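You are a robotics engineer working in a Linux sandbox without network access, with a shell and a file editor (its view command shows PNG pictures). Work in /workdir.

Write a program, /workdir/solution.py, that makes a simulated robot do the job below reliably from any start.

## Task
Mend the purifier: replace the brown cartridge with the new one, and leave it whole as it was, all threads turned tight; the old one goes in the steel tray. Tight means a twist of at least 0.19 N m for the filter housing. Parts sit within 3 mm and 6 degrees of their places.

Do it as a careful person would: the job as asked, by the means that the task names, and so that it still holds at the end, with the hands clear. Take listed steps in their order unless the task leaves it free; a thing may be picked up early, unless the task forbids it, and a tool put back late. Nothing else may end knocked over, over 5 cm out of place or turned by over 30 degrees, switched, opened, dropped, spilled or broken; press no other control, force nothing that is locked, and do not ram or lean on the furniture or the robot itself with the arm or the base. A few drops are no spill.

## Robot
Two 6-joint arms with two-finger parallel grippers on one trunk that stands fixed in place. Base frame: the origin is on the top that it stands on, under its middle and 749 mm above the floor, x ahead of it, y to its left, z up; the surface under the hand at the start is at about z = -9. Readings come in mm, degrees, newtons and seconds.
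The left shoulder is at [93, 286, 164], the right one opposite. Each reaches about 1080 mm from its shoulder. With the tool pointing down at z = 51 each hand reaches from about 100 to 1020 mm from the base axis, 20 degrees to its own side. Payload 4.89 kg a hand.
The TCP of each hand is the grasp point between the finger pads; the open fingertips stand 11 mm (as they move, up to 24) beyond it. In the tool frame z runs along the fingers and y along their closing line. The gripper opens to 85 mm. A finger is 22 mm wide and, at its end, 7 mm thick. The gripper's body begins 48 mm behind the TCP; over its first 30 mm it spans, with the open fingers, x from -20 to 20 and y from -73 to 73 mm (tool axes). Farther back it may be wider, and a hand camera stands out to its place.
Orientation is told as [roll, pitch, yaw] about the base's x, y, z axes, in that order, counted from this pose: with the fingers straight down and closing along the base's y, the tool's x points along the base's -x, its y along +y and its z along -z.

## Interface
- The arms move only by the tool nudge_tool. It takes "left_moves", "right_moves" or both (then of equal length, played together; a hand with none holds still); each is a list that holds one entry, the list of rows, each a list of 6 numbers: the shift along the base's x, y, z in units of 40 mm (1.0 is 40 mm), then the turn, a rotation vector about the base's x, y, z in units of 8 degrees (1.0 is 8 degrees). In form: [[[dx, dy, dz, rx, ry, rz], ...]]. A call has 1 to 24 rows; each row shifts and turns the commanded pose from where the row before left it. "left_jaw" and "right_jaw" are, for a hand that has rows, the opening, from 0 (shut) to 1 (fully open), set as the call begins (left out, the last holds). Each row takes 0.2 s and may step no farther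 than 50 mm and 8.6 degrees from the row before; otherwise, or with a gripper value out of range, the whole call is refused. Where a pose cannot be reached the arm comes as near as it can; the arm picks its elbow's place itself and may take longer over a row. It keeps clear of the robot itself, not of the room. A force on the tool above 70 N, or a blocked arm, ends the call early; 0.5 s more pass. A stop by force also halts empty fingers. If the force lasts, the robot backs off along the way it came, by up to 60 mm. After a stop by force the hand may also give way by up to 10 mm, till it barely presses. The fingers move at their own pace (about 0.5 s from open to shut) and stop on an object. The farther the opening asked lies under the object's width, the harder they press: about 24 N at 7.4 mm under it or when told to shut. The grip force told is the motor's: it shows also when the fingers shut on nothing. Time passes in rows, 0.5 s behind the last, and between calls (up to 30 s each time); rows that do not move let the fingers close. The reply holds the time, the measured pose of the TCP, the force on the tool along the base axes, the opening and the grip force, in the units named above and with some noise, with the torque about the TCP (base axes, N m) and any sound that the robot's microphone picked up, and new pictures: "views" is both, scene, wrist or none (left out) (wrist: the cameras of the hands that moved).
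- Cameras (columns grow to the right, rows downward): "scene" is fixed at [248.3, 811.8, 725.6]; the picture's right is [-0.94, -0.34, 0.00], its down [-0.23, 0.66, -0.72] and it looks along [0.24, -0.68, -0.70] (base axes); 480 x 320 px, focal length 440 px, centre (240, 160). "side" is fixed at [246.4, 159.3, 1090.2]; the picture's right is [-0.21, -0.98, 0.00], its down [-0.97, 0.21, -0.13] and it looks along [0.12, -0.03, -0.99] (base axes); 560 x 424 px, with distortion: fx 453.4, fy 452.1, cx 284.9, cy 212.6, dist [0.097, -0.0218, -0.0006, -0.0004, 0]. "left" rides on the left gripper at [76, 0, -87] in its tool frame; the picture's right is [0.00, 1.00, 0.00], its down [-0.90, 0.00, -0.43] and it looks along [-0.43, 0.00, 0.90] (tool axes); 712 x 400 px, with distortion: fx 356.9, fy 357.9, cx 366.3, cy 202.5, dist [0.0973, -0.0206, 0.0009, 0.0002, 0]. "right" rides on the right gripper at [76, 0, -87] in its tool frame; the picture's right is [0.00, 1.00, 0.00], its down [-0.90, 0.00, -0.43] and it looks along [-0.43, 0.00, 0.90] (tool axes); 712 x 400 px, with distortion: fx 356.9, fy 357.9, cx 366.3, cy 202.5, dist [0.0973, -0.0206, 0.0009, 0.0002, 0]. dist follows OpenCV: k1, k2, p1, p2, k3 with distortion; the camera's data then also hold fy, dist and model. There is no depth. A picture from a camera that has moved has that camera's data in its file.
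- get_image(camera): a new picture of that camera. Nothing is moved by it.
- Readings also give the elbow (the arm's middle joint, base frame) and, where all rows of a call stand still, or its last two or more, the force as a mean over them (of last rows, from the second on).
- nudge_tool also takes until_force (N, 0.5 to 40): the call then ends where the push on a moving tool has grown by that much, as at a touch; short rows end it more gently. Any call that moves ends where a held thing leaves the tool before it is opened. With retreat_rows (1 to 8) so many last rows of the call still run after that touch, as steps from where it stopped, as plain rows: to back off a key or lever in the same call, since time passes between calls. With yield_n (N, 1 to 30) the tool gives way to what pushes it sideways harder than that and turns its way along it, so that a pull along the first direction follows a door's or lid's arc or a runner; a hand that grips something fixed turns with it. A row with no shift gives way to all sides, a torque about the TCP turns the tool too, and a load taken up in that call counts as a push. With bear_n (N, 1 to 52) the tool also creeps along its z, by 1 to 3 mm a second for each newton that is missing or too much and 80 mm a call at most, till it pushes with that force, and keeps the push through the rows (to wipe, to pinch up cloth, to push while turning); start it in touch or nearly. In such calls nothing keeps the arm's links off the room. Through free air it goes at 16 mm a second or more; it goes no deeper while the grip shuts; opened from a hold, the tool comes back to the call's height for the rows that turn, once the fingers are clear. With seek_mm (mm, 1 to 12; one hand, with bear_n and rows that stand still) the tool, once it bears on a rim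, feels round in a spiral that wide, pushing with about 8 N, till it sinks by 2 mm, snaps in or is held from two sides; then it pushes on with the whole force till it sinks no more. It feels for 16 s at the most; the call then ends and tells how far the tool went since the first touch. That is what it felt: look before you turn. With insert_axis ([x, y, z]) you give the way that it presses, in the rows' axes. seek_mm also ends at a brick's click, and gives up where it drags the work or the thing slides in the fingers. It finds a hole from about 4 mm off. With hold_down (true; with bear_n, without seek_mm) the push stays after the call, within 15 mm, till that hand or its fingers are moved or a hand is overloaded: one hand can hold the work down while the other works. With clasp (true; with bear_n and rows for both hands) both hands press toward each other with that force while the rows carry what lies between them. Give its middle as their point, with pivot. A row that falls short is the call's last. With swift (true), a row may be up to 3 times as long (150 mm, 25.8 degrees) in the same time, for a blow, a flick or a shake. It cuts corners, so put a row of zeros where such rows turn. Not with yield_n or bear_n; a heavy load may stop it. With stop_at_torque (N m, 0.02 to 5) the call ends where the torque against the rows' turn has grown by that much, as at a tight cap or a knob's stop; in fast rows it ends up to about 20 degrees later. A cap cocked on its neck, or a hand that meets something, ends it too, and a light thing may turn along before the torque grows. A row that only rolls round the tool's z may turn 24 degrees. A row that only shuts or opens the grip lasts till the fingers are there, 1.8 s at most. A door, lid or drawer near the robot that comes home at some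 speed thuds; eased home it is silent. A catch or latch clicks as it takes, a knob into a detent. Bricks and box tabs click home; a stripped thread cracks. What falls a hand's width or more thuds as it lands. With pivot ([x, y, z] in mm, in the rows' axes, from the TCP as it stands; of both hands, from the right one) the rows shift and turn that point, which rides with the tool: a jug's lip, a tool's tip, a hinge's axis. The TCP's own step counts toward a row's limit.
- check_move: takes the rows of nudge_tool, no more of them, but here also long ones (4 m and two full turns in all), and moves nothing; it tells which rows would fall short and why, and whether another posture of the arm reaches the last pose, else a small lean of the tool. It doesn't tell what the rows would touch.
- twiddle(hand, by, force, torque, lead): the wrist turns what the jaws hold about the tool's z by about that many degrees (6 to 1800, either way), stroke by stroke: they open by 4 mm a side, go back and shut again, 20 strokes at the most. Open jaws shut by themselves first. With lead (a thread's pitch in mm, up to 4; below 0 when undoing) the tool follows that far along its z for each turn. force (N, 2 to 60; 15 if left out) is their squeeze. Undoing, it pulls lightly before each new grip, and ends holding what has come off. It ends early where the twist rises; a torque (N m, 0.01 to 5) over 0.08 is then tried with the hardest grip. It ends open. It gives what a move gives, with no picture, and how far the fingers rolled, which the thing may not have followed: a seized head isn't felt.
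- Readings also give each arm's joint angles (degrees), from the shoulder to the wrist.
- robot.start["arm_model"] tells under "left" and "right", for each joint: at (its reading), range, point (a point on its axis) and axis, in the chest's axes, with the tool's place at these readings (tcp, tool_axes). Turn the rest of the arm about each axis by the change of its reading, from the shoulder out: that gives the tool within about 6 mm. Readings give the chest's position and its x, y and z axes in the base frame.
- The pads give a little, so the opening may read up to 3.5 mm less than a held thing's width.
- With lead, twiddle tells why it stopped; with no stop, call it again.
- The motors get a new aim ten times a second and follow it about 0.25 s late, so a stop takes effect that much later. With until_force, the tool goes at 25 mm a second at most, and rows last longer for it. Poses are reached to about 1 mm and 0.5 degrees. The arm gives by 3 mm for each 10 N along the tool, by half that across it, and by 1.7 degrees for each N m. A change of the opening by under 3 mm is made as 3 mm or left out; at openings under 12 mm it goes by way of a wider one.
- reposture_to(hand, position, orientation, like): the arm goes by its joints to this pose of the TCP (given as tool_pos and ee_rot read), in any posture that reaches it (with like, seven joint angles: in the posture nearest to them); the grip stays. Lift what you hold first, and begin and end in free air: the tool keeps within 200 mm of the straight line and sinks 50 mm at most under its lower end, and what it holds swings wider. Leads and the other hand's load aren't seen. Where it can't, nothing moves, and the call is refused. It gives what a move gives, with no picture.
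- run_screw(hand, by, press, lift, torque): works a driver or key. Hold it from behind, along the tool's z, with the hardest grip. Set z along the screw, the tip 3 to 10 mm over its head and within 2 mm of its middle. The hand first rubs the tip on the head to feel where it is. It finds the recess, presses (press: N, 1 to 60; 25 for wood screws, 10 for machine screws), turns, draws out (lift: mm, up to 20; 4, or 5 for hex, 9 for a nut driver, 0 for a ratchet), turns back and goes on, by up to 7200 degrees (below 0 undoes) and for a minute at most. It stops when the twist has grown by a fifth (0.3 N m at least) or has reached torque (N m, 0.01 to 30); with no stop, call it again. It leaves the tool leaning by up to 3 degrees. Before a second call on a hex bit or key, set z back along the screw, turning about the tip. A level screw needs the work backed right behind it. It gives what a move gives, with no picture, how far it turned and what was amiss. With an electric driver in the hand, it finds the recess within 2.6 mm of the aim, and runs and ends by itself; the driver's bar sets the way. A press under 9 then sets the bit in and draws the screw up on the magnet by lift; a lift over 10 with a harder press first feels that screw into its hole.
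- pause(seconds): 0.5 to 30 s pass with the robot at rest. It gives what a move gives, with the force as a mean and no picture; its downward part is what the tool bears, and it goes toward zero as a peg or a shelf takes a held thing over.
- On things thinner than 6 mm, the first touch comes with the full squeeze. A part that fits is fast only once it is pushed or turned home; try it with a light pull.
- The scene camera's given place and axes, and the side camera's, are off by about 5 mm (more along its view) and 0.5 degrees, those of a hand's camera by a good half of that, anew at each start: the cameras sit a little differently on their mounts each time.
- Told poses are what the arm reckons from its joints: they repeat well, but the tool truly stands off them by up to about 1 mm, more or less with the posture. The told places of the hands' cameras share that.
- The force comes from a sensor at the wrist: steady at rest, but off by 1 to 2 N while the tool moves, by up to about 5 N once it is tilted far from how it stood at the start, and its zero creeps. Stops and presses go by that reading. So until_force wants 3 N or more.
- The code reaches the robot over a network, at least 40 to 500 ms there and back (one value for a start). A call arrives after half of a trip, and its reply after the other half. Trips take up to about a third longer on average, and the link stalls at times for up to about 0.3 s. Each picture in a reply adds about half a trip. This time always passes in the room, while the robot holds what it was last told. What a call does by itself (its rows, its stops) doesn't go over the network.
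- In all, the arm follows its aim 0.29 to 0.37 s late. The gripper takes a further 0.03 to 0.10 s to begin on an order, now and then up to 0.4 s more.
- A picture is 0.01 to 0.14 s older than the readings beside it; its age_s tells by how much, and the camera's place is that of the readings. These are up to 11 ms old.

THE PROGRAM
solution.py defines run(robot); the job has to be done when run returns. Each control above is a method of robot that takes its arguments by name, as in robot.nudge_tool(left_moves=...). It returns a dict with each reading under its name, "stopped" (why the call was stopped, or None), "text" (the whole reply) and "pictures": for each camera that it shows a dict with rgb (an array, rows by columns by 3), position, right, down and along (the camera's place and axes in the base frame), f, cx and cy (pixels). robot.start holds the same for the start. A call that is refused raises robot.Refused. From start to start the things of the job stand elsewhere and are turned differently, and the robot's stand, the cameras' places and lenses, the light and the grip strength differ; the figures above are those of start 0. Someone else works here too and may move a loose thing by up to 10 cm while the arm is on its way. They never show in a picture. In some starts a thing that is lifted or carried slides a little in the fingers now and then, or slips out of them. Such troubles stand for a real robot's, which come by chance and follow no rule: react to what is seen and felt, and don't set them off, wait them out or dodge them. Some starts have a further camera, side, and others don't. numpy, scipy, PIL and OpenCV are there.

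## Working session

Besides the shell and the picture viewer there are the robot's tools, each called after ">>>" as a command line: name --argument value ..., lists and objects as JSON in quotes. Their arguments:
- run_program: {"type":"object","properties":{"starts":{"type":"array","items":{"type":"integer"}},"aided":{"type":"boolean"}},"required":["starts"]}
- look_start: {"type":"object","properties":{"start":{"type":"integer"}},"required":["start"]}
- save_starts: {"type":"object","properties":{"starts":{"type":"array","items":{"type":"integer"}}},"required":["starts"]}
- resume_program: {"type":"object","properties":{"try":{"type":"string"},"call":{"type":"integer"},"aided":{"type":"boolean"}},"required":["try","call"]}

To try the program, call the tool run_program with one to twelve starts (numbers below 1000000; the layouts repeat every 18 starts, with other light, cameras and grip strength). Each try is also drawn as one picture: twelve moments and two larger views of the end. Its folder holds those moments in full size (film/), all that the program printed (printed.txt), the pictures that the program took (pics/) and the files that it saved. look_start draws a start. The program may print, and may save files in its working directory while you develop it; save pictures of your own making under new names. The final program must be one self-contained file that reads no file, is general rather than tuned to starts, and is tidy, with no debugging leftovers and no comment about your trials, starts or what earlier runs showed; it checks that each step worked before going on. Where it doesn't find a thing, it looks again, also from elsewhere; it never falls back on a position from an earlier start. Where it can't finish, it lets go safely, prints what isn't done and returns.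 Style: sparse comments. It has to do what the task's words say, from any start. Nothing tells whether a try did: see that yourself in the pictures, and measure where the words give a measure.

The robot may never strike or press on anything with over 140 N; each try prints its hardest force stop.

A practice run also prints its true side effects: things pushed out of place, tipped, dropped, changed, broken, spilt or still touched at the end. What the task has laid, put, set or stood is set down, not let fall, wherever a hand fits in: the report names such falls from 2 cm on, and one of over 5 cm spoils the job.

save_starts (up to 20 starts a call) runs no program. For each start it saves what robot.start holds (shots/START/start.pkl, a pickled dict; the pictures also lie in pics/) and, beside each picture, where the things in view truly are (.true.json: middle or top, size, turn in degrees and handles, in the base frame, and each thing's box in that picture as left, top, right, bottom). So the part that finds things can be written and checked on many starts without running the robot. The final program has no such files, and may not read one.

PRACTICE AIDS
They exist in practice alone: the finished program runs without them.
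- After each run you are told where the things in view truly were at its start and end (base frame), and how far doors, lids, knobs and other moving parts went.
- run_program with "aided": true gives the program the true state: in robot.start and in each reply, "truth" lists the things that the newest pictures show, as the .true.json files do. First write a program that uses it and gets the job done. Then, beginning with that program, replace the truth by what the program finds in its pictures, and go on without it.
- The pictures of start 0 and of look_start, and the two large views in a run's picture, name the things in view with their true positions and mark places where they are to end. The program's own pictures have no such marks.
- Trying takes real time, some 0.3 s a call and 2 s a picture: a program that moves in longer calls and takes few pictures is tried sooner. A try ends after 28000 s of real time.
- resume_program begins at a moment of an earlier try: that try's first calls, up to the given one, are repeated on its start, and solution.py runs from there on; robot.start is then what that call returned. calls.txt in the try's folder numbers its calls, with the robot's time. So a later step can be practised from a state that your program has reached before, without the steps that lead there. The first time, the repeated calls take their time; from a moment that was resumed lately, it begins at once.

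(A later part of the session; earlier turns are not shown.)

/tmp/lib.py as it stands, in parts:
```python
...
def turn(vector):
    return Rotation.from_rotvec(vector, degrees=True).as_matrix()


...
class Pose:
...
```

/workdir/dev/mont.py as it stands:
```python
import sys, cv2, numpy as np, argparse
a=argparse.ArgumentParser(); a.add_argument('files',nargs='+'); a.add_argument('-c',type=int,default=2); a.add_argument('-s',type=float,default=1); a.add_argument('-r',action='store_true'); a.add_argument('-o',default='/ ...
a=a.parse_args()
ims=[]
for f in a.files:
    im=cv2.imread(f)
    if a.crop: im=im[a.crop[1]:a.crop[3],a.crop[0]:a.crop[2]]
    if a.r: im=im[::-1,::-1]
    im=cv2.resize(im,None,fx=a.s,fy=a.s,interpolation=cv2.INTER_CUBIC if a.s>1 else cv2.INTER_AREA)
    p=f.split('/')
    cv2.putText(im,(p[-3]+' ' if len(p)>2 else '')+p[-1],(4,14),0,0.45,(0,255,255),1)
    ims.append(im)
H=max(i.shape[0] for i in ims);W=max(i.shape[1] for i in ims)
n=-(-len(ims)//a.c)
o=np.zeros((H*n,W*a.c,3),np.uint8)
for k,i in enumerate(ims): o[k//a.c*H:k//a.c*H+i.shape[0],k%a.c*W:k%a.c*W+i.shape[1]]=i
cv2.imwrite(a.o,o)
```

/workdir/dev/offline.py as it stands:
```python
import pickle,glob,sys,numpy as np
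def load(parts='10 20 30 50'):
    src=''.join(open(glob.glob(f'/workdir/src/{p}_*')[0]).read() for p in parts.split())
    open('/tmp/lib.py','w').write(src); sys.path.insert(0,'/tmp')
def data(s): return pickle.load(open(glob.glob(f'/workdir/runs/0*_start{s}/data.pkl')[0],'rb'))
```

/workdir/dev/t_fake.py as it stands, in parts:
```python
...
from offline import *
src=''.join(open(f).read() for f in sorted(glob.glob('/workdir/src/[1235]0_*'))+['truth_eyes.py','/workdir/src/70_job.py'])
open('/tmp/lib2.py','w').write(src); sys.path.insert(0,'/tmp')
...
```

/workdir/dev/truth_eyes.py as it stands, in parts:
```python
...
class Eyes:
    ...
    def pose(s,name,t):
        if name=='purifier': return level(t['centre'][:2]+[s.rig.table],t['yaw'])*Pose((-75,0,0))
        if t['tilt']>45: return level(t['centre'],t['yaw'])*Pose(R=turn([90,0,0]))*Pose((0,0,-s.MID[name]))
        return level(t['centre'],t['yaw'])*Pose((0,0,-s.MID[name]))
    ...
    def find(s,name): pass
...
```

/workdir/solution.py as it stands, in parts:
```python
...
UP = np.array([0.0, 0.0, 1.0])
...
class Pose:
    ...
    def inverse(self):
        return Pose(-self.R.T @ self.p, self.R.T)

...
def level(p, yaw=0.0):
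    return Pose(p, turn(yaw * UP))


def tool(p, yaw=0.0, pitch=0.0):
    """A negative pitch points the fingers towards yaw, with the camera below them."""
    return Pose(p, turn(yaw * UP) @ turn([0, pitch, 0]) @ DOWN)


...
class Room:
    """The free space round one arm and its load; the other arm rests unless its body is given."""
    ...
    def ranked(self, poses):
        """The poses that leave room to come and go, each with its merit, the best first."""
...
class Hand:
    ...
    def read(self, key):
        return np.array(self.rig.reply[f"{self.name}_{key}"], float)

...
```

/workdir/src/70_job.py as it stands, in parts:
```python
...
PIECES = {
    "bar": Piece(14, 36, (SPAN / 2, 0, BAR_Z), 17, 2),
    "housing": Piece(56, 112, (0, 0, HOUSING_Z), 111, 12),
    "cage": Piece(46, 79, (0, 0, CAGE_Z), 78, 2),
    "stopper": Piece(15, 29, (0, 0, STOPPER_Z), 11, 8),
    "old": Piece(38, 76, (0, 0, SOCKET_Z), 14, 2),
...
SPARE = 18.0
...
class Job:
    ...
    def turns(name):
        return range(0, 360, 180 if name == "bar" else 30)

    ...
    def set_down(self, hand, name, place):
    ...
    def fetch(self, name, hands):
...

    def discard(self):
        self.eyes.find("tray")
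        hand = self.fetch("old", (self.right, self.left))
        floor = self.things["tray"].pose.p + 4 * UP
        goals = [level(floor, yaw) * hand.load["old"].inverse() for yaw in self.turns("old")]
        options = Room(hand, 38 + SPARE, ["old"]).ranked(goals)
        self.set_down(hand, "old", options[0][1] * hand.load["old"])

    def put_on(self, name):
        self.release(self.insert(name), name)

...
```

```bash
cd /workdir && python3 - <<'E'
s=open('/workdir/src/70_job.py').read()
a=s.index("    def discard"); b=s.index("    def put_on")
s=s[:a]+'''    def tray_places(self, hand, offset):
        floor = self.things["tray"].pose.p + 4 * UP
        goals = [level(floor, yaw) * offset.inverse() for yaw in self.turns("old")]
        return [goal * offset for merit, goal in Room(hand, 38 + SPARE, ["old"]).ranked(goals) if merit > 12]

    def discard(self):
        self.eyes.find("tray")
        offset = tool(PIECES["old"].grip * UP).inverse()
        hand = self.fetch("old", [hand for hand in (self.left, self.right) if self.tray_places(hand, offset)])
        self.set_down(hand, "old", self.tray_places(hand, hand.load["old"])[0])

'''+s[b:]
open('/workdir/src/70_job.py','w').write(s)
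E
cd dev && python3 t_fake.py | tail -12; cd ..; cat src/[1235]0_* dev/truth_eyes.py src/70_job.py > solution.py
```

```text
6 no hand has room at the old STEP put the brown cartridge i 111 0.9  l bar [140. 100.]  l housing [440. 160.]  l cage [440. 280.]
7 ok  244 1.8  l bar [140. -40.]  l housing [360. 100.]  l cage [300. 260.]  l old [ 256. -213.]  r new [ 420. -100.] SW 320
8 ok  222 1.6  l bar [260. 240.]  l housing [380.  -0.]  l cage [320. 340.]  l old [ 250. -223.]  l new [560. 300.] SW 320
9 ok  246 2.0  l bar [360.  60.]  l housing [280. -40.]  l cage [360. 240.]  l old [ 301. -197.]  l new [280. 280.] SW 320
10 ok  205 1.5  l bar [160. 140.]  l housing [180.  20.]  l cage [400. 280.]  l old [ 387. -152.] SW 320
11 ok  259 2.1  l bar [320.  20.]  l housing [460. 340.]  l cage [340. 280.]  l old [ 278. -211.]  l new [ 140. -100.] SW 320
12 ok  217 1.5  l bar [140. 120.]  l housing [400. 120.]  l cage [140. -20.]  l old [ 362. -151.] SW 320
13 no hand has room at the old STEP put the brown cartridge i 117 1.0  l bar [ 340. -100.]  l housing [140. 120.]  l cage [380. 120.]
14 ok  221 1.6  l bar [200. 160.]  l housing [260. 240.]  l cage [420. 260.]  l old [ 263. -206.]  l new [500. 340.] SW 320
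15 no hand has room at the old STEP put the brown cartridge i 111 0.9  l bar [240. 160.]  l housing [ 340. -100.]  l cage [300. 260.]
16 ok  215 1.4  l bar [140. 140.]  l housing [220.  20.]  l cage [440. 380.]  l old [ 269. -185.] SW 320
17 ok  240 1.6  l bar [140. 140.]  l housing [400. 180.]  l cage [380. 320.]  l old [ 286. -119.]  l new [460. 400.] SW 320
```

```bash
cd /workdir && python3 - <<'E'
s=open('/workdir/src/70_job.py').read()
a=s.index("    def tray_places"); b=s.index("    def discard")
s=s[:a]+'''    def tray_places(self, hand, offset):
        room, found = Room(hand, PIECES["old"].width + SPARE, ["old", "tray"]), []
        for x, y in product((0, -32, 32), (0, -22, 22)):
            goals = [level(self.things["tray"].pose((x, y, 4)), yaw) * offset.inverse() for yaw in self.turns("old")]
            found += [(merit - np.hypot(x, y) / 6, goal * offset) for merit, goal in room.ranked(goals)]
        return [place for merit, place in sorted(found, key=lambda pair: -pair[0]) if merit > 6]

'''+s[b:]
open('/workdir/src/70_job.py','w').write(s)
E
cd dev && python3 t_fake.py 24 31 33 22; cd ..; cat src/[1235]0_* dev/truth_eyes.py src/70_job.py > solution.py
```

```text
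6 ok  248 1.9  l bar [140. 100.]  l housing [440. 160.]  l cage [440. 280.]  r old [ 208. -238.]  l new [180. 180.] SW 320
13 ok  219 1.9  l bar [ 340. -100.]  l housing [140. 120.]  l cage [380. 120.]  l old [ 269. -337.] SW 320
15 ok  209 1.6  l bar [240. 160.]  l housing [ 340. -100.]  l cage [300. 260.]  r old [ 193. -229.] SW 320
4 ok  240 2.1  l bar [200. 100.]  l housing [480. 240.]  l cage [260. 200.]  l old [ 251. -293.]  l new [140.  -0.] SW 320
```

>>> run_program --starts '[0,1]' --aided true

```text
start 0: the program ran to its end; ended at 437 s after 238 calls; force stops 0; side effects: none; picture: runs/016_start0/film.png
truly, at the start (base frame, mm): purifier base middle [337.0, 112.0, 84.0], turned -135.0 degrees; new cartridge middle [382.0, 400.0, 44.0], turned 5.0 degrees; carbon block middle [322.0, 98.0, 76.0], turned -135.0 degrees; guard cage middle [390.0, 165.0, 80.0], turned -135.0 degrees; guard cage middle [322.0, 98.0, 80.0], turned -135.0 degrees; locking bar middle [356.0, 131.0, 155.0], turned -135.0 degrees; filter housing middle [390.0, 165.0, 89.0], turned -135.0 degrees; filter housing middle [322.0, 98.0, 89.0], turned -135.0 degrees; brown cartridge middle [390.0, 165.0, 76.0], turned -135.0 degrees; scrap top [281.0, -192.0, -5.0], turned -83.0 degrees; purifier leaflet middle [586.0, 60.0, 124.0], turned -103.0 degrees; peg stand middle [398.0, 379.0, 4.0], turned -130.0 degrees
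truly, at the end (base frame, mm): purifier base middle [337.0, 112.0, 84.0], turned -135.0 degrees; new cartridge middle [390.0, 166.0, 76.0], turned -15.0 degrees; carbon block middle [322.0, 98.0, 76.0], turned -135.0 degrees; guard cage middle [389.0, 166.0, 80.0], turned -129.0 degrees; guard cage middle [322.0, 98.0, 80.0], turned -135.0 degrees; locking bar middle [356.0, 132.0, 155.0], turned -134.0 degrees; filter housing middle [390.0, 165.0, 89.0], turned -51.0 degrees; filter housing middle [322.0, 98.0, 89.0], turned -135.0 degrees; brown cartridge middle [281.0, -192.0, 36.0], turned 150.0 degrees; scrap top [281.0, -192.0, -5.0], turned -83.0 degrees; peg stand middle [398.0, 379.0, 4.0], turned -130.0 degrees
       -0.59430991] (array([-3.2,  0.5, 27.6]), array([0.06, 0.01, 0.08]))
STEP screw the housing tight 295.1
   seen housing [380.0, -40.0, 57.0] -131.0 0 [380.  -39.6  55.7]
   seen housing [380.0, -40.0, 57.0] -131.0 0 [380.  -39.6  55.7]
   held housing [-0.1  0.2  1.3] -59.0 0
   seen purifier [336.0, 112.0, 84.0] -135.0 0 [390. 165.  -9.]
   stopped: stopped in row 16 (left hand): the force on the tool changed by as much as was asked; the commanded 
insert housing (0, 0) 6.1 [-3.2  3.1  0.2]
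tighten -190 True [389.3 165.1 138.7] -155.9 [-8.8  2.   1.6] [ 0.   -0.08  0.04]
tighten -320 True [391.4 165.3 136.6] -156.4 [-1.9  2.   3.2] [-0.03 -0.01  0.04]
tighten -320 True [391.2 165.1 133.1] -156.6 [-2.3  3.5  3.2] [-0.23 -0.16  0.04]
   stopped: stopped in row 24 (left hand): the torque grew by the amount asked; the commanded pose is now the me
tighten -320 False [389.8 167.2 130.5] -69.9 [-3.7  1.  -0.2] [-0.07 -0.13 -0.17]
   [389.8 167.3 130.5] -71.7 [-1.5 -0.2 -0.5] [ 0.01 -0.18  0.23]
   [389.8 167.3 130.4] -74.3 [ 0.   0.  -0.1] [-0.02 -0.02  0.25]
   [389.9 167.3 130.4] -77.4 [ 0.  -0.9  0. ] [ 0.08 -0.05  0.32]
STEP put the locking bar back 393.3
   seen bar [239.0, 200.0, 7.0] 60.0 0 [239.1 200.    7.5]
   seen bar [284.0, 257.0, 7.0] 60.0 0 [239.1 200.    7.5]
   MOVED
   held bar [-0.6 -0.2 -0.9] -134.0 0
   seen purifier [337.0, 112.0, 84.0] -135.0 0 [390. 165.  -9.]
   stopped: stopped in row 14 (left hand): the force on the tool changed by as much as was asked; the commanded 
insert bar (0, 0) 14.5 [-1.8  2.4  0.7]
   held bar [-0.  -0.4 -0.4] -133.0 0
   seen purifier [337.0, 112.0, 84.0] -135.0 0 [390. 165.  -9.]
   stopped: stopped in row 5 (left hand): the force on the tool changed by as much as was asked; the commanded p
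insert bar (np.float64(1.1), np.float64(0.0)) 15.3 [-0.9  0.4 -0.3]
   held bar [-0.5 -0.1 -0.7] -134.0 0
   seen purifier [337.0, 112.0, 84.0] -135.0 0 [390. 165.  -9.]
   stopped: stopped in row 7 (left hand): the force on the tool changed by as much as was asked; the commanded p
insert bar (np.float64(0.5500000000000002), np.float64(0.9526279441628825)) 12.7 [-1.8 -0.2 -0.2]
   held bar [-0.6 -0.3 -1.1] -134.0 0
   seen purifier [337.0, 112.0, 84.0] -135.0 0 [390. 165.  -9.]
   stopped: stopped in row 12 (left hand): the force on the tool changed by as much as was asked; the commanded 
insert bar (np.float64(-0.5499999999999998), np.float64(0.9526279441628827)) 0.2 [-0.8  0.1  0.9]
STEP take the hands away 433.6

start 1: the program ran to its end; ended at 587 s after 251 calls; force stops 0; side effects: none; picture: runs/016_start1/film.png
truly, at the start (base frame, mm): purifier base middle [236.0, 114.0, 83.0], turned -90.0 degrees; new cartridge middle [298.0, 413.0, 9.0], turned 128.0 degrees; carbon block middle [236.0, 94.0, 75.0], turned -90.0 degrees; guard cage middle [235.0, 189.0, 79.0], turned -90.0 degrees; guard cage middle [236.0, 94.0, 79.0], turned -90.0 degrees; locking bar middle [236.0, 142.0, 154.0], turned -90.0 degrees; filter housing middle [235.0, 189.0, 89.0], turned -90.0 degrees; filter housing middle [236.0, 94.0, 89.0], turned -90.0 degrees; brown cartridge middle [235.0, 189.0, 75.0], turned -90.0 degrees; scrap top [312.0, -238.0, -6.0], turned -78.0 degrees; purifier leaflet middle [493.0, 6.0, 123.0], turned -80.0 degrees
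truly, at the end (base frame, mm): purifier base middle [236.0, 114.0, 83.0], turned -90.0 degrees; new cartridge middle [235.0, 190.0, 75.0], turned -105.0 degrees; carbon block middle [236.0, 94.0, 75.0], turned -89.0 degrees; guard cage middle [235.0, 190.0, 79.0], turned -88.0 degrees; guard cage middle [236.0, 94.0, 79.0], turned -90.0 degrees; locking bar middle [236.0, 141.0, 154.0], turned -89.0 degrees; filter housing middle [235.0, 189.0, 89.0], turned -69.0 degrees; filter housing middle [236.0, 94.0, 89.0], turned -90.0 degrees; brown cartridge middle [311.0, -238.0, 36.0], turned -89.0 degrees; scrap top [312.0, -238.0, -6.0], turned -78.0 degrees
): the force on the tool changed by as much as was asked; the commanded p
insert cage (0, 0) 0.3 [-0.2  0.2  0.7]
STEP press the stopper home 398.8
   stopped: stopped in row 15 (left hand): the force on the tool changed by as much as was asked; the commanded 
first touch [-0.6         0.2         4.70569009] (array([-0.1,  0.3,  0.6]), array([-0.04,  0.02,  0.01]))
   stopped: stopped in row 17 (left hand): the force on the tool changed by as much as was asked; the commanded 
pressed [-1.          0.         -0.19430991] (array([-0.7,  0.4,  1.1]), array([-0.07,  0.  ,  0.  ]))
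STEP screw the housing tight 417.7
   seen housing [200.0, -100.0, 57.0] -40.0 0 [ 199.8 -100.    53.4]
   seen housing [200.0, -100.0, 57.0] -40.0 0 [ 199.8 -100.    53.4]
   held housing [1.  0.6 3.8] -70.0 0
   seen purifier [236.0, 114.0, 83.0] -89.0 0 [235. 189. -10.]
   stopped: stopped in row 16 (left hand): the force on the tool changed by as much as was asked; the commanded 
insert housing (0, 0) 4.9 [-4.9  0.2 -0.3]
tighten -130 True [236.5 189.1 137.7] -165.2 [ 0.4 -2.5 -0.1] [-0.59  0.03  0.04]
tighten -310 True [235.4 189.  135. ] -155.0 [-5.2 -1.   3.2] [-0.36  0.03  0.03]
tighten -330 True [235.9 189.1 132.2] -164.7 [ 0.1 -3.   2. ] [-0.28  0.11  0.03]
   stopped: stopped in row 6 (left hand): the torque grew by the amount asked; the commanded pose is now the mea
tighten -320 False [235.4 189.3 129.1] -137.3 [ 0.  -0.1  0.4] [-0.03  0.05 -0.14]
   [235.3 189.3 129.1] -139.0 [ 1.5 -0.9 -0.1] [0.15 0.2  0.17]
   [235.3 189.3 129.1] -142.0 [-0.5  0.   1.3] [-0.15 -0.16  0.2 ]
   [235.3 189.3 129. ] -145.1 [ 2.5 -1.3 -0.2] [0.14 0.17 0.26]
   [235.3 189.3 129. ] -147.6 [ 0.2 -0.2  0.9] [-0.11 -0.07  0.23]
   [235.4 189.3 129. ] -150.7 [-2.7  0.4  3.2] [-0.19 -0.24  0.34]
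STEP put the locking bar back 536.8
   seen bar [459.0, 300.0, 6.0] 0.0 0 [459.6 300.3   6.2]
   seen bar [459.0, 300.0, 6.0] 0.0 0 [459.6 300.3   6.2]
   held bar [-0.3  0.5  0.4] -88.0 0
   seen purifier [236.0, 114.0, 83.0] -90.0 0 [235. 189. -10.]
   stopped: stopped in row 15 (left hand): the force on the tool changed by as much as was asked; the commanded 
insert bar (0, 0) 12.6 [ 1.   0.2 -1.7]
   held bar [ 0.1 -0.2 -0.1] -88.0 0
   seen purifier [236.0, 114.0, 83.0] -90.0 0 [235. 189. -10.]
   stopped: stopped in row 12 (left hand): the force on the tool changed by as much as was asked; the commanded 
insert bar (np.float64(1.1), np.float64(0.0)) 0.1 [0.2 0.3 0.1]
STEP take the hands away 581.6
```

```bash
cd /workdir; grep -v stopped: runs/016_start0/printed.txt | sed -n 12,60p | cut -c1-200;  grep -v stopped: runs/016_start1/printed.txt | head -70 | cut -c1-200
```

```text
unscrew 320 [390.  165.5 144. ] [-0.5 -0.1 -1.1] [ 0.01 -0.07  0.01]
   held housing [ 0.4 -0.1  1.5] -131.0 0
STEP draw the stopper 130.8
   seen cage [389.0, 165.0, 80.0] -135.0 0 [390.  165.   79.8]
   seen cage [389.0, 165.0, 80.0] -135.0 0 [390.  165.   79.8]
   seen stopper [390.0, 165.0, 121.0] -135.0 0 [390.  165.  121.4]
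   seen stopper [390.0, 165.0, 121.0] -135.0 0 [390.  165.  121.4]
pulled (array([ 0.2,  0. , -0.6]), array([ 0.  ,  0.03, -0.02])) [-3.3  0.8  0.5]
rested [-0.3  0.8  8.2]
STEP take the cage off 174.6
   seen cage [390.0, 165.0, 80.0] -135.0 0 [390.  165.   79.8]
   seen cage [390.0, 165.0, 80.0] -135.0 0 [390.  165.   79.8]
   held cage [-0.8  0.2  0.2] -145.0 0
STEP put the brown cartridge in the tray 201.6
   seen old [390.0, 165.0, 76.0] -135.0 0 [390.  165.   75.9]
   seen old [390.0, 165.0, 76.0] -135.0 0 [390.  165.   75.9]
   held old [ 0.7 -0.3  0.5] 150.0 0
STEP put the new cartridge in 225.5
   seen new [382.0, 400.0, 44.0] 5.0 0 [382. 400.  44.]
   seen new [382.0, 400.0, 44.0] 5.0 0 [382. 400.  44.]
   held new [0.2 0.3 0.2] -15.0 0
   seen purifier [336.0, 112.0, 84.0] -135.0 0 [390. 165.  -9.]
insert new (0, 0) -0.6 [-0.6  0.4  0.2]
STEP put the cage back 250.2
   seen cage [460.0, 281.0, 31.0] -145.0 0 [460.  280.3  31. ]
   seen cage [460.0, 281.0, 31.0] -145.0 0 [460.  280.3  31. ]
   held cage [-1.   0.7 -0.1] -129.0 0
   seen purifier [336.0, 112.0, 84.0] -135.0 0 [390. 165.  -9.]
insert cage (0, 0) -0.3 [-0.1 -0.3  0.9]
STEP press the stopper home 278.7
first touch [ 0.7        -0.5         4.90569009] (array([-0.6,  0.1,  0.5]), array([-0.02, -0.08,  0.02]))
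pressed [ 1.3        -1.2        -0.59430991] (array([-3.2,  0.5, 27.6]), array([0.06, 0.01, 0.08]))
STEP screw the housing tight 295.1
   seen housing [380.0, -40.0, 57.0] -131.0 0 [380.  -39.6  55.7]
   seen housing [380.0, -40.0, 57.0] -131.0 0 [380.  -39.6  55.7]
   held housing [-0.1  0.2  1.3] -59.0 0
   seen purifier [336.0, 112.0, 84.0] -135.0 0 [390. 165.  -9.]
insert housing (0, 0) 6.1 [-3.2  3.1  0.2]
tighten -190 True [389.3 165.1 138.7] -155.9 [-8.8  2.   1.6] [ 0.   -0.08  0.04]
tighten -320 True [391.4 165.3 136.6] -156.4 [-1.9  2.   3.2] [-0.03 -0.01  0.04]
tighten -320 True [391.2 165.1 133.1] -156.6 [-2.3  3.5  3.2] [-0.23 -0.16  0.04]
tighten -320 False [389.8 167.2 130.5] -69.9 [-3.7  1.  -0.2] [-0.07 -0.13 -0.17]
   [389.8 167.3 130.5] -71.7 [-1.5 -0.2 -0.5] [ 0.01 -0.18  0.23]
   [389.8 167.3 130.4] -74.3 [ 0.   0.  -0.1] [-0.02 -0.02  0.25]
   [389.9 167.3 130.4] -77.4 [ 0.  -0.9  0. ] [ 0.08 -0.05  0.32]
STEP put the locking bar back 393.3
   seen bar [239.0, 200.0, 7.0] 60.0 0 [239.1 200.    7.5]
   seen bar [284.0, 257.0, 7.0] 60.0 0 [239.1 200.    7.5]
   MOVED
STEP find the things 0.0
STEP take the locking bar off 15.5
   seen bar [236.0, 142.0, 154.0] -90.0 0 [235.  141.5 154. ]
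   seen bar [236.0, 142.0, 154.0] -90.0 0 [235.  141.5 154. ]
   held bar [-0.5 -0.7 -0.5] 0.0 0
STEP unscrew the housing 53.0
   seen housing [235.0, 189.0, 89.0] -90.0 0 [235.  189.   88.2]
   seen housing [235.0, 189.0, 89.0] -90.0 0 [235.  189.   88.2]
unscrew 320 [234.9 189.1 136.1] [ 0.8 -0.6 -3.7] [0.07 0.09 0.  ]
unscrew 320 [235.1 188.8 138.4] [ 1.4 -0.3 -3.7] [0.05 0.08 0.  ]
unscrew 320 [235.2 188.9 140.4] [ 1.1 -0.1 -0.5] [ 0.09  0.13 -0.01]
unscrew 320 [235.1 189.  142.8] [-0.1  0.  -0.8] [ 0.02 -0.01  0.  ]
   held housing [-0.   0.3  3.4] -40.0 0
STEP draw the stopper 155.9
   seen cage [235.0, 189.0, 79.0] -89.0 0 [235.  189.   78.8]
   seen cage [235.0, 189.0, 79.0] -89.0 0 [235.  189.   78.8]
   seen stopper [234.0, 189.0, 121.0] -90.0 0 [235.  189.  120.4]
   seen stopper [234.0, 189.0, 121.0] -90.0 0 [235.  189.  120.4]
pulled (array([ 0.2, -0.2,  0.1]), array([ 0.03,  0.03, -0.02])) [ 2.7 -2.9  1.4]
rested [-0.5  0.4  7. ]
STEP take the cage off 214.1
   seen cage [234.0, 189.0, 79.0] -89.0 0 [235.  189.   78.8]
   seen cage [234.0, 189.0, 79.0] -89.0 0 [235.  189.   78.8]
   held cage [-1.1 -1.1  0.5] -29.0 0
STEP put the brown cartridge in the tray 248.2
   seen old [235.0, 189.0, 75.0] -89.0 0 [235.  189.   74.9]
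   seen old [235.0, 189.0, 75.0] -89.0 0 [235.  189.   74.9]
   held old [-0.  0.  1.] -89.0 0
STEP put the new cartridge in 281.1
   seen new [298.0, 413.0, 9.0] 128.0 90 [298. 413.   9.]
   seen new [298.0, 413.0, 9.0] 128.0 90 [298. 413.   9.]
   held new [-0.1 -0.3  0.6] -15.0 0
   seen new [359.0, 420.0, 32.0] -15.0 0 [360.2 420.5  31.7]
   seen new [359.0, 420.0, 32.0] -15.0 0 [359.  420.   31.7]
   held new [ 0.7  0.2 -0.3] -105.0 0
   seen purifier [236.0, 114.0, 83.0] -89.0 0 [235. 189. -10.]
insert new (0, 0) 0.5 [0.3 0.5 1.3]
STEP put the cage back 360.2
   seen cage [318.0, 320.0, 31.0] -29.0 0 [319.4 320.9  30.5]
   seen cage [318.0, 320.0, 31.0] -29.0 0 [318.  320.   30.5]
   held cage [-0.2  0.1  0.3] -89.0 1
   seen purifier [236.0, 114.0, 83.0] -89.0 0 [235. 189. -10.]
insert cage (0, 0) 0.3 [-0.2  0.2  0.7]
STEP press the stopper home 398.8
first touch [-0.6         0.2         4.70569009] (array([-0.1,  0.3,  0.6]), array([-0.04,  0.02,  0.01]))
pressed [-1.          0.         -0.19430991] (array([-0.7,  0.4,  1.1]), array([-0.07,  0.  ,  0.  ]))
STEP screw the housing tight 417.7
   seen housing [200.0, -100.0, 57.0] -40.0 0 [ 199.8 -100.    53.4]
   seen housing [200.0, -100.0, 57.0] -40.0 0 [ 199.8 -100.    53.4]
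   held housing [1.  0.6 3.8] -70.0 0
   seen purifier [236.0, 114.0, 83.0] -89.0 0 [235. 189. -10.]
insert housing (0, 0) 4.9 [-4.9  0.2 -0.3]
tighten -130 True [236.5 189.1 137.7] -165.2 [ 0.4 -2.5 -0.1] [-0.59  0.03  0.04]
tighten -310 True [235.4 189.  135. ] -155.0 [-5.2 -1.   3.2] [-0.36  0.03  0.03]
tighten -330 True [235.9 189.1 132.2] -164.7 [ 0.1 -3.   2. ] [-0.28  0.11  0.03]
tighten -320 False [235.4 189.3 129.1] -137.3 [ 0.  -0.1  0.4] [-0.03  0.05 -0.14]
   [235.3 189.3 129.1] -139.0 [ 1.5 -0.9 -0.1] [0.15 0.2  0.17]
   [235.3 189.3 129.1] -142.0 [-0.5  0.   1.3] [-0.15 -0.16  0.2 ]
   [235.3 189.3 129. ] -145.1 [ 2.5 -1.3 -0.2] [0.14 0.17 0.26]
   [235.3 189.3 129. ] -147.6 [ 0.2 -0.2  0.9] [-0.11 -0.07  0.23]
   [235.4 189.3 129. ] -150.7 [-2.7  0.4  3.2] [-0.19 -0.24  0.34]
STEP put the locking bar back 536.8
   seen bar [459.0, 300.0, 6.0] 0.0 0 [459.6 300.3   6.2]
   seen bar [459.0, 300.0, 6.0] 0.0 0 [459.6 300.3   6.2]
   held bar [-0.3  0.5  0.4] -88.0 0
   seen purifier [236.0, 114.0, 83.0] -90.0 0 [235. 189. -10.]
insert bar (0, 0) 12.6 [ 1.   0.2 -1.7]
   held bar [ 0.1 -0.2 -0.1] -88.0 0
   seen purifier [236.0, 114.0, 83.0] -90.0 0 [235. 189. -10.]
insert bar (np.float64(1.1), np.float64(0.0)) 0.1 [0.2 0.3 0.1]
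```

View /workdir/runs/016_start1/film.png

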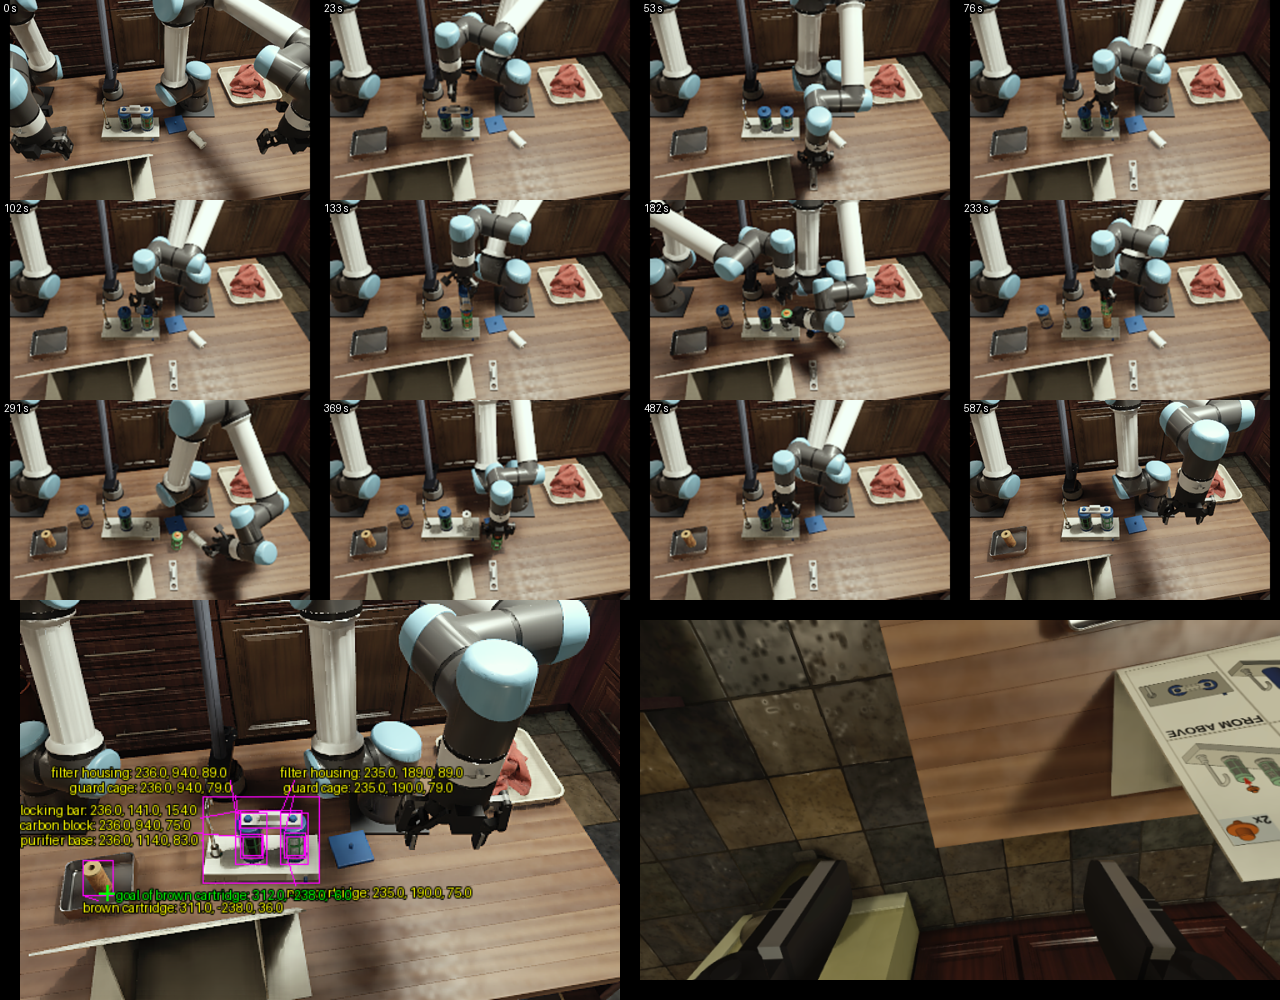

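```bash
cd /workdir/dev && cat > t_col.py <<'E'
from offline import *; load()
from lib import *
np.set_printoptions(precision=2,suppress=True,linewidth=220)
def proj(p,X):
    R=np.c_[p['right'],p['down'],p['along']]
    return cv2.projectPoints(((np.array(X,float)-p['position'])@R).reshape(-1,3),np.zeros(3),np.zeros(3),np.array([[p['f'],0,p['cx']],[0,p['fy'],p['cy']],[0,0,1]]),p['dist'])[0].reshape(-1,2)
def col(p,X):
    u=proj(p,X).round().astype(int); ok=(u[:,0]>0)&(u[:,0]<712)&(u[:,1]>0)&(u[:,1]<400); u=u[ok]
    c=cv2.GaussianBlur(p['rgb'].astype(np.float32),(0,0),1)[u[:,1],u[:,0]]+6
    l=np.log(c); f=np.median(np.c_[l[:,0]-l[:,2],l[:,1]-(l[:,0]+l[:,2])/2,c.mean(1)],0)
    return '%5.2f %5.2f %3d|'%tuple(f)
print('   table           base            leaflet         new              stand           cap             || R table          base          tray')
for s in range(18,36):
    d=data(s); T=d['truth']; V=d['views']; z=T['purifier base']['foot_top_z'][0]
    P=level(T['brown cartridge']['centre'][:2]+[z],T['purifier base']['yaw'])
    l=T['purifier leaflet']; Lf=level(l['centre'][:2]+[z],l['yaw'])*Pose((0,-95,0),turn([-27.5,0,0]))
    g=np.array([(x,y,z) for x in range(170,450,20) for y in range(-400,600,20)]); base=P([(x,y,30) for x in range(-45,200,10) for y in (-45,45)])
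    p=V[1]['pic']; r=V[0]['pic']
    ring=lambda c,r:[np.add(c,(r*np.cos(a),r*np.sin(a),0)) for a in range(12)]
    n=T['new cartridge']
    print(s,col(p,g),col(p,base),col(p,Lf([(x,0,zz) for x in range(-200,200,20) for zz in (10,50,100)])),col(V[2]['pic'],ring(n['centre'],6)),col(V[2]['pic'],ring(T['peg stand']['centre'],30)),col(p,ring(P((0,0,147)),22)),'|',col(r,g),col(r,base),col(r,ring(T['scrap']['top'],35)))
E
python3 t_col.py
```

```text
   table           base            leaflet         new              stand           cap             || R table          base          tray
18  0.25 -0.00 152| -0.02  0.03 221| -0.02  0.04 172| -0.05  0.03 127| -0.57 -0.01 135| -0.40 -0.01 158| |  0.40  0.02 118|  0.15  0.08 139|  0.05  0.06 180|
19  0.38  0.00 113|  0.02  0.01 168|  0.10  0.02 149| -0.01  0.00 212| -0.85 -0.04  90| -0.34 -0.07  91| |  0.42 -0.00 101|  0.06  0.00 200|  0.05 -0.00 164|
20  0.57 -0.10 136|  0.14 -0.01 185|  0.22 -0.00 161|  0.14  0.00 176| -0.27 -0.06 154| -0.09 -0.05 116| |  0.64 -0.04 103|  0.25  0.04 127|  0.11  0.04 212|
21  0.31  0.03 102| -0.03 -0.02 164|  0.02 -0.02 155| -0.04 -0.02 206| -0.40 -0.09 159| -0.37 -0.06 136| |  0.44  0.01 116|  0.06 -0.04 212|  0.03 -0.03 251|
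22  0.53 -0.03 131|  0.07 -0.03 159|  0.28 -0.01 118| -0.00  0.00 260| -0.98 -0.05  86| -0.56 -0.03  62| |  0.45 -0.00 119|  0.08  0.01 197|  0.06  0.00 180|
23  0.71  0.04 101|  0.25 -0.04 136|  0.28 -0.04 139|  0.37 -0.04  92| -0.39 -0.12  59| -0.06 -0.10  99| |  0.58  0.11  84|  0.07  0.03 174|  0.10  0.02  92|
24  0.62  0.07 122|  0.12  0.04 160|  0.22  0.05 139|  0.13  0.03 193| -0.86 -0.04  65| -0.47  0.02  74| |  0.43  0.07  87|  0.06  0.05 129|  0.00  0.04  87|
25  0.30 -0.15 119|  0.13 -0.05 134|  0.16 -0.04 151|  0.08 -0.05 221| -0.57 -0.10 127| -0.08 -0.05 141| |  0.33 -0.15 103|  0.05 -0.03 208|  0.07 -0.04 141|
26  0.41  0.05 128|  0.06  0.02 220|  0.13  0.02 182|  0.04  0.02 222| -0.61  0.01 123| -0.19 -0.02 189| |  0.42 -0.01 131|  0.16 -0.04 187|  0.14 -0.06 149|
27  0.42 -0.03  99|  0.10  0.04 123|  0.09  0.04 161|  0.05  0.04 173| -0.45  0.01 152| -0.30 -0.00  70| |  0.38 -0.09  92|  0.11 -0.04 125|  0.01 -0.05 192|
28  0.51  0.06 119|  0.13  0.03 164|  0.20  0.04 148|  0.14  0.03 144| -0.20 -0.01 140| -0.15 -0.00 128| |  0.50  0.06 120|  0.02  0.01 219|  0.00  0.00 252|
29  0.33 -0.07 128|  0.09 -0.04 130|  0.14 -0.04 148| -0.00  0.00 260| -0.33 -0.06 188| -0.27 -0.06 132| |  0.29 -0.03 126|  0.08 -0.01 183|  0.02 -0.02 235|
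30  0.57 -0.03 176|  0.19  0.01 227|  0.27  0.01 205|  0.16  0.03 210| -0.50  0.02 129| -0.05 -0.00 183| |  0.50 -0.07 144|  0.01 -0.02 258| -0.00  0.00 260|
31  0.43 -0.09  91|  0.02 -0.02 117|  0.13 -0.01  84|  0.03 -0.02 114| -0.84 -0.11  42| -0.69 -0.07  79| |  0.40 -0.12  93|  0.01 -0.04 130|  0.08 -0.06 116|
32  0.45  0.12 125|  0.05  0.02 186|  0.09  0.03 169| -0.00  0.02 220| -0.52 -0.05 123| -0.38 -0.04 146| |  0.48  0.06 103|  0.09 -0.01 158|  0.02 -0.02 192|
33  0.64  0.15 107|  0.23  0.05 129|  0.34  0.07 117|  0.50  0.09  70| -0.47 -0.06  37| -0.38 -0.06  53| |  0.67  0.13  92|  0.25  0.03 165|  0.10  0.03  89|
34  0.47  0.07 113|  0.07 -0.01 206|  0.13  0.00 142|  0.07 -0.00 164| -0.25 -0.04 180| -0.23 -0.02 152| |  0.40  0.04 125| -0.01 -0.02 221| -0.03 -0.02 228|
35  0.54 -0.11 114|  0.02  0.01 207|  0.16  0.03 144|  0.01  0.02 230| -0.33 -0.05 163| -0.52 -0.03 139| |  0.66 -0.24 127|  0.25 -0.04 172| -0.00  0.00 260|
```

```bash
cd /workdir && ls runs/016_start0/pics/*.png | xargs -n1 basename | tr '\n' ' '; python3 dev/mont.py $(ls runs/016_start0/pics/*.png | grep -v 000_ | sed -n 4,23p) -c 4 -s 0.6
```

```text
000_left.png 000_right.png 000_scene.png 000_side.png 004_right.png 007_left.png 009_left.png 013_left.png 016_left.png 024_left.png 034_left.png 038_left.png 082_left.png 091_left.png 094_left.png 100_right.png 103_right.png 119_left.png 123_left.png 128_left.png 136_left.png 140_left.png 146_left.png 154_left.png 157_left.png 162_left.png 163_left.png 170_left.png 174_left.png 179_left.png 180_left.png 198_left.png 201_left.png 207_left.png 208_left.png 245_left.png 248_left.png 254_left.png 255_left.png 260_left.png 261_left.png 265_left.png 266_left.png 270_left.png 271_left.png 
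```

View /tmp/m.png

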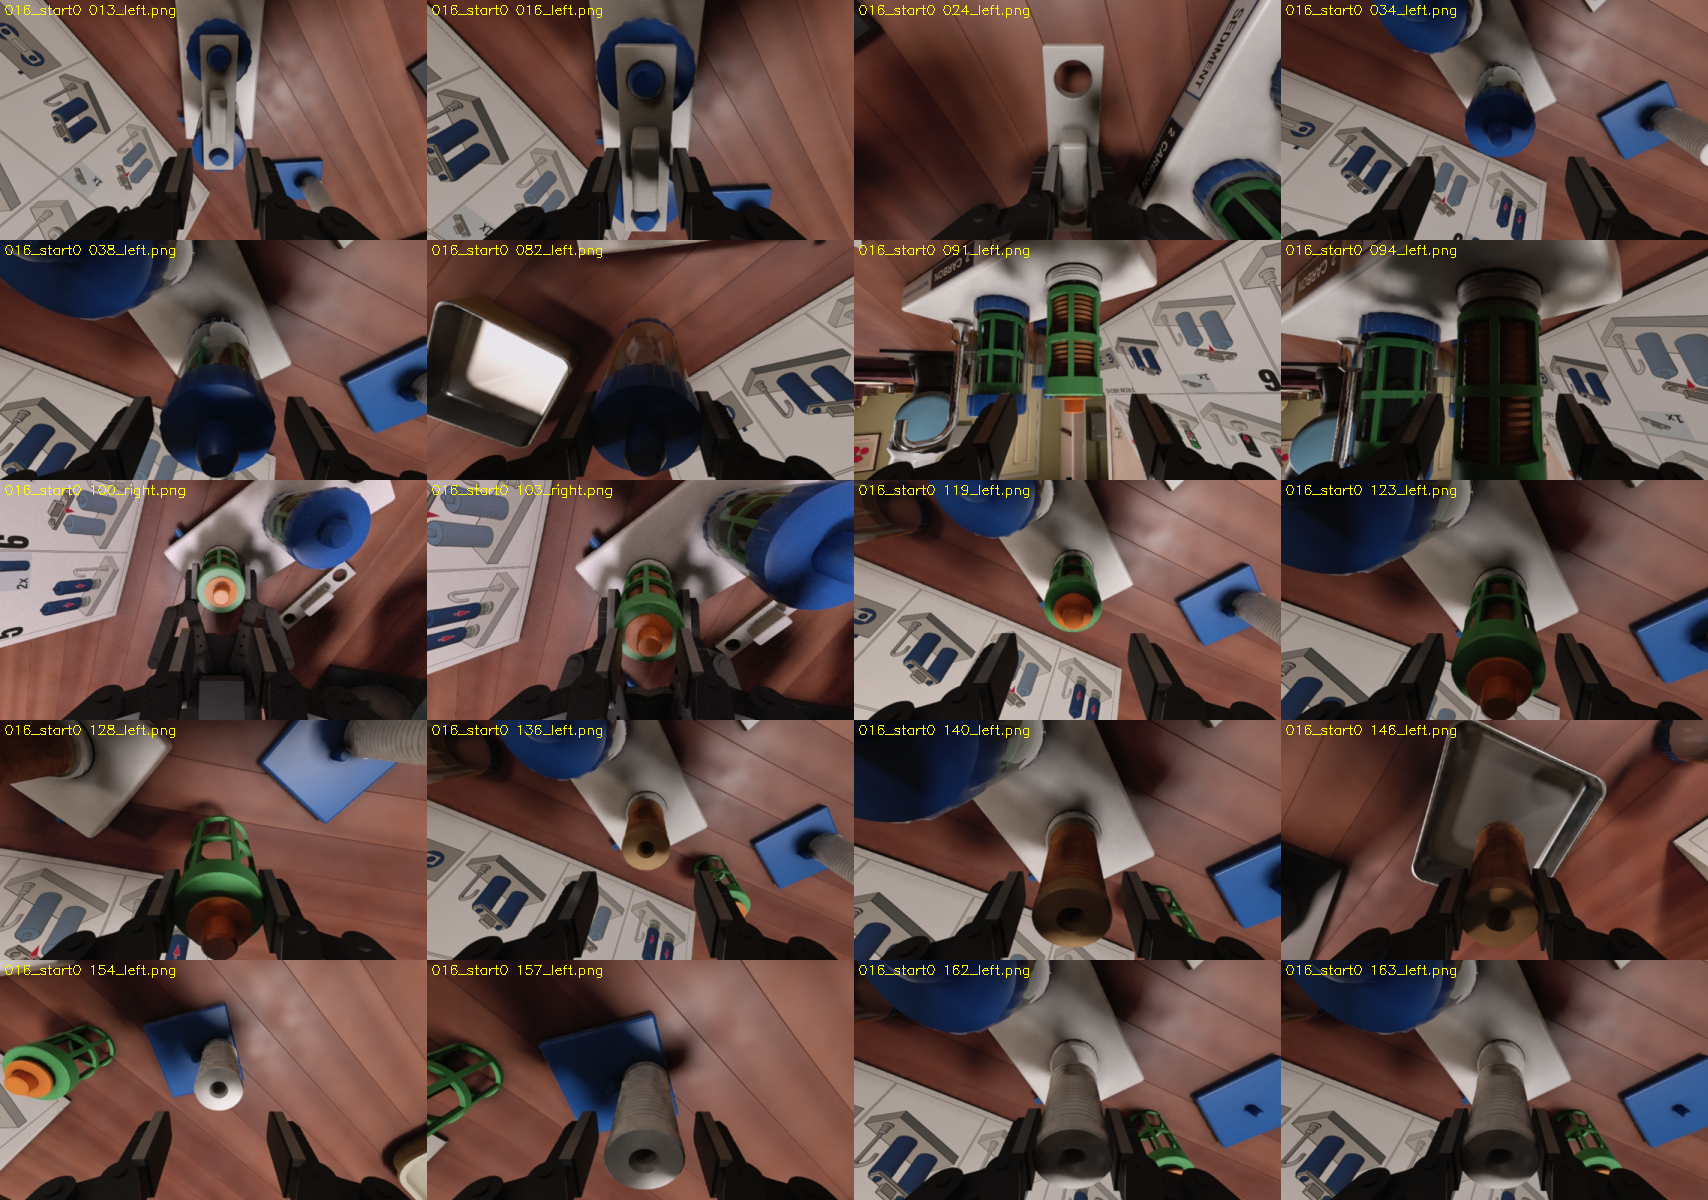

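```bash
cd /workdir && python3 - <<'E'
import cv2,numpy as np
L=[('016_start0/pics/091_left',(150,20,470,320)),('006_start0/pics/099_left',(210,100,530,400)),('016_start0/pics/024_left',(210,60,530,360)),('016_start0/pics/128_left',(210,100,530,400)),('010_start20/pics/015_left',(170,60,490,360)),('006_start0/pics/102_left',(10,30,330,330))]
ims=[]
for f,b in L:
    im=cv2.imread('runs/'+f+'.png')[b[1]:b[3],b[0]:b[2]]; im=(255*(im/255.)**.7).astype(np.uint8)
    ims.append(cv2.resize(im,None,fx=2,fy=2,interpolation=cv2.INTER_CUBIC))
cv2.imwrite('/tmp/m.png',np.vstack([np.hstack(ims[:3]),np.hstack(ims[3:])]))
E
```

```text
(no output)
```

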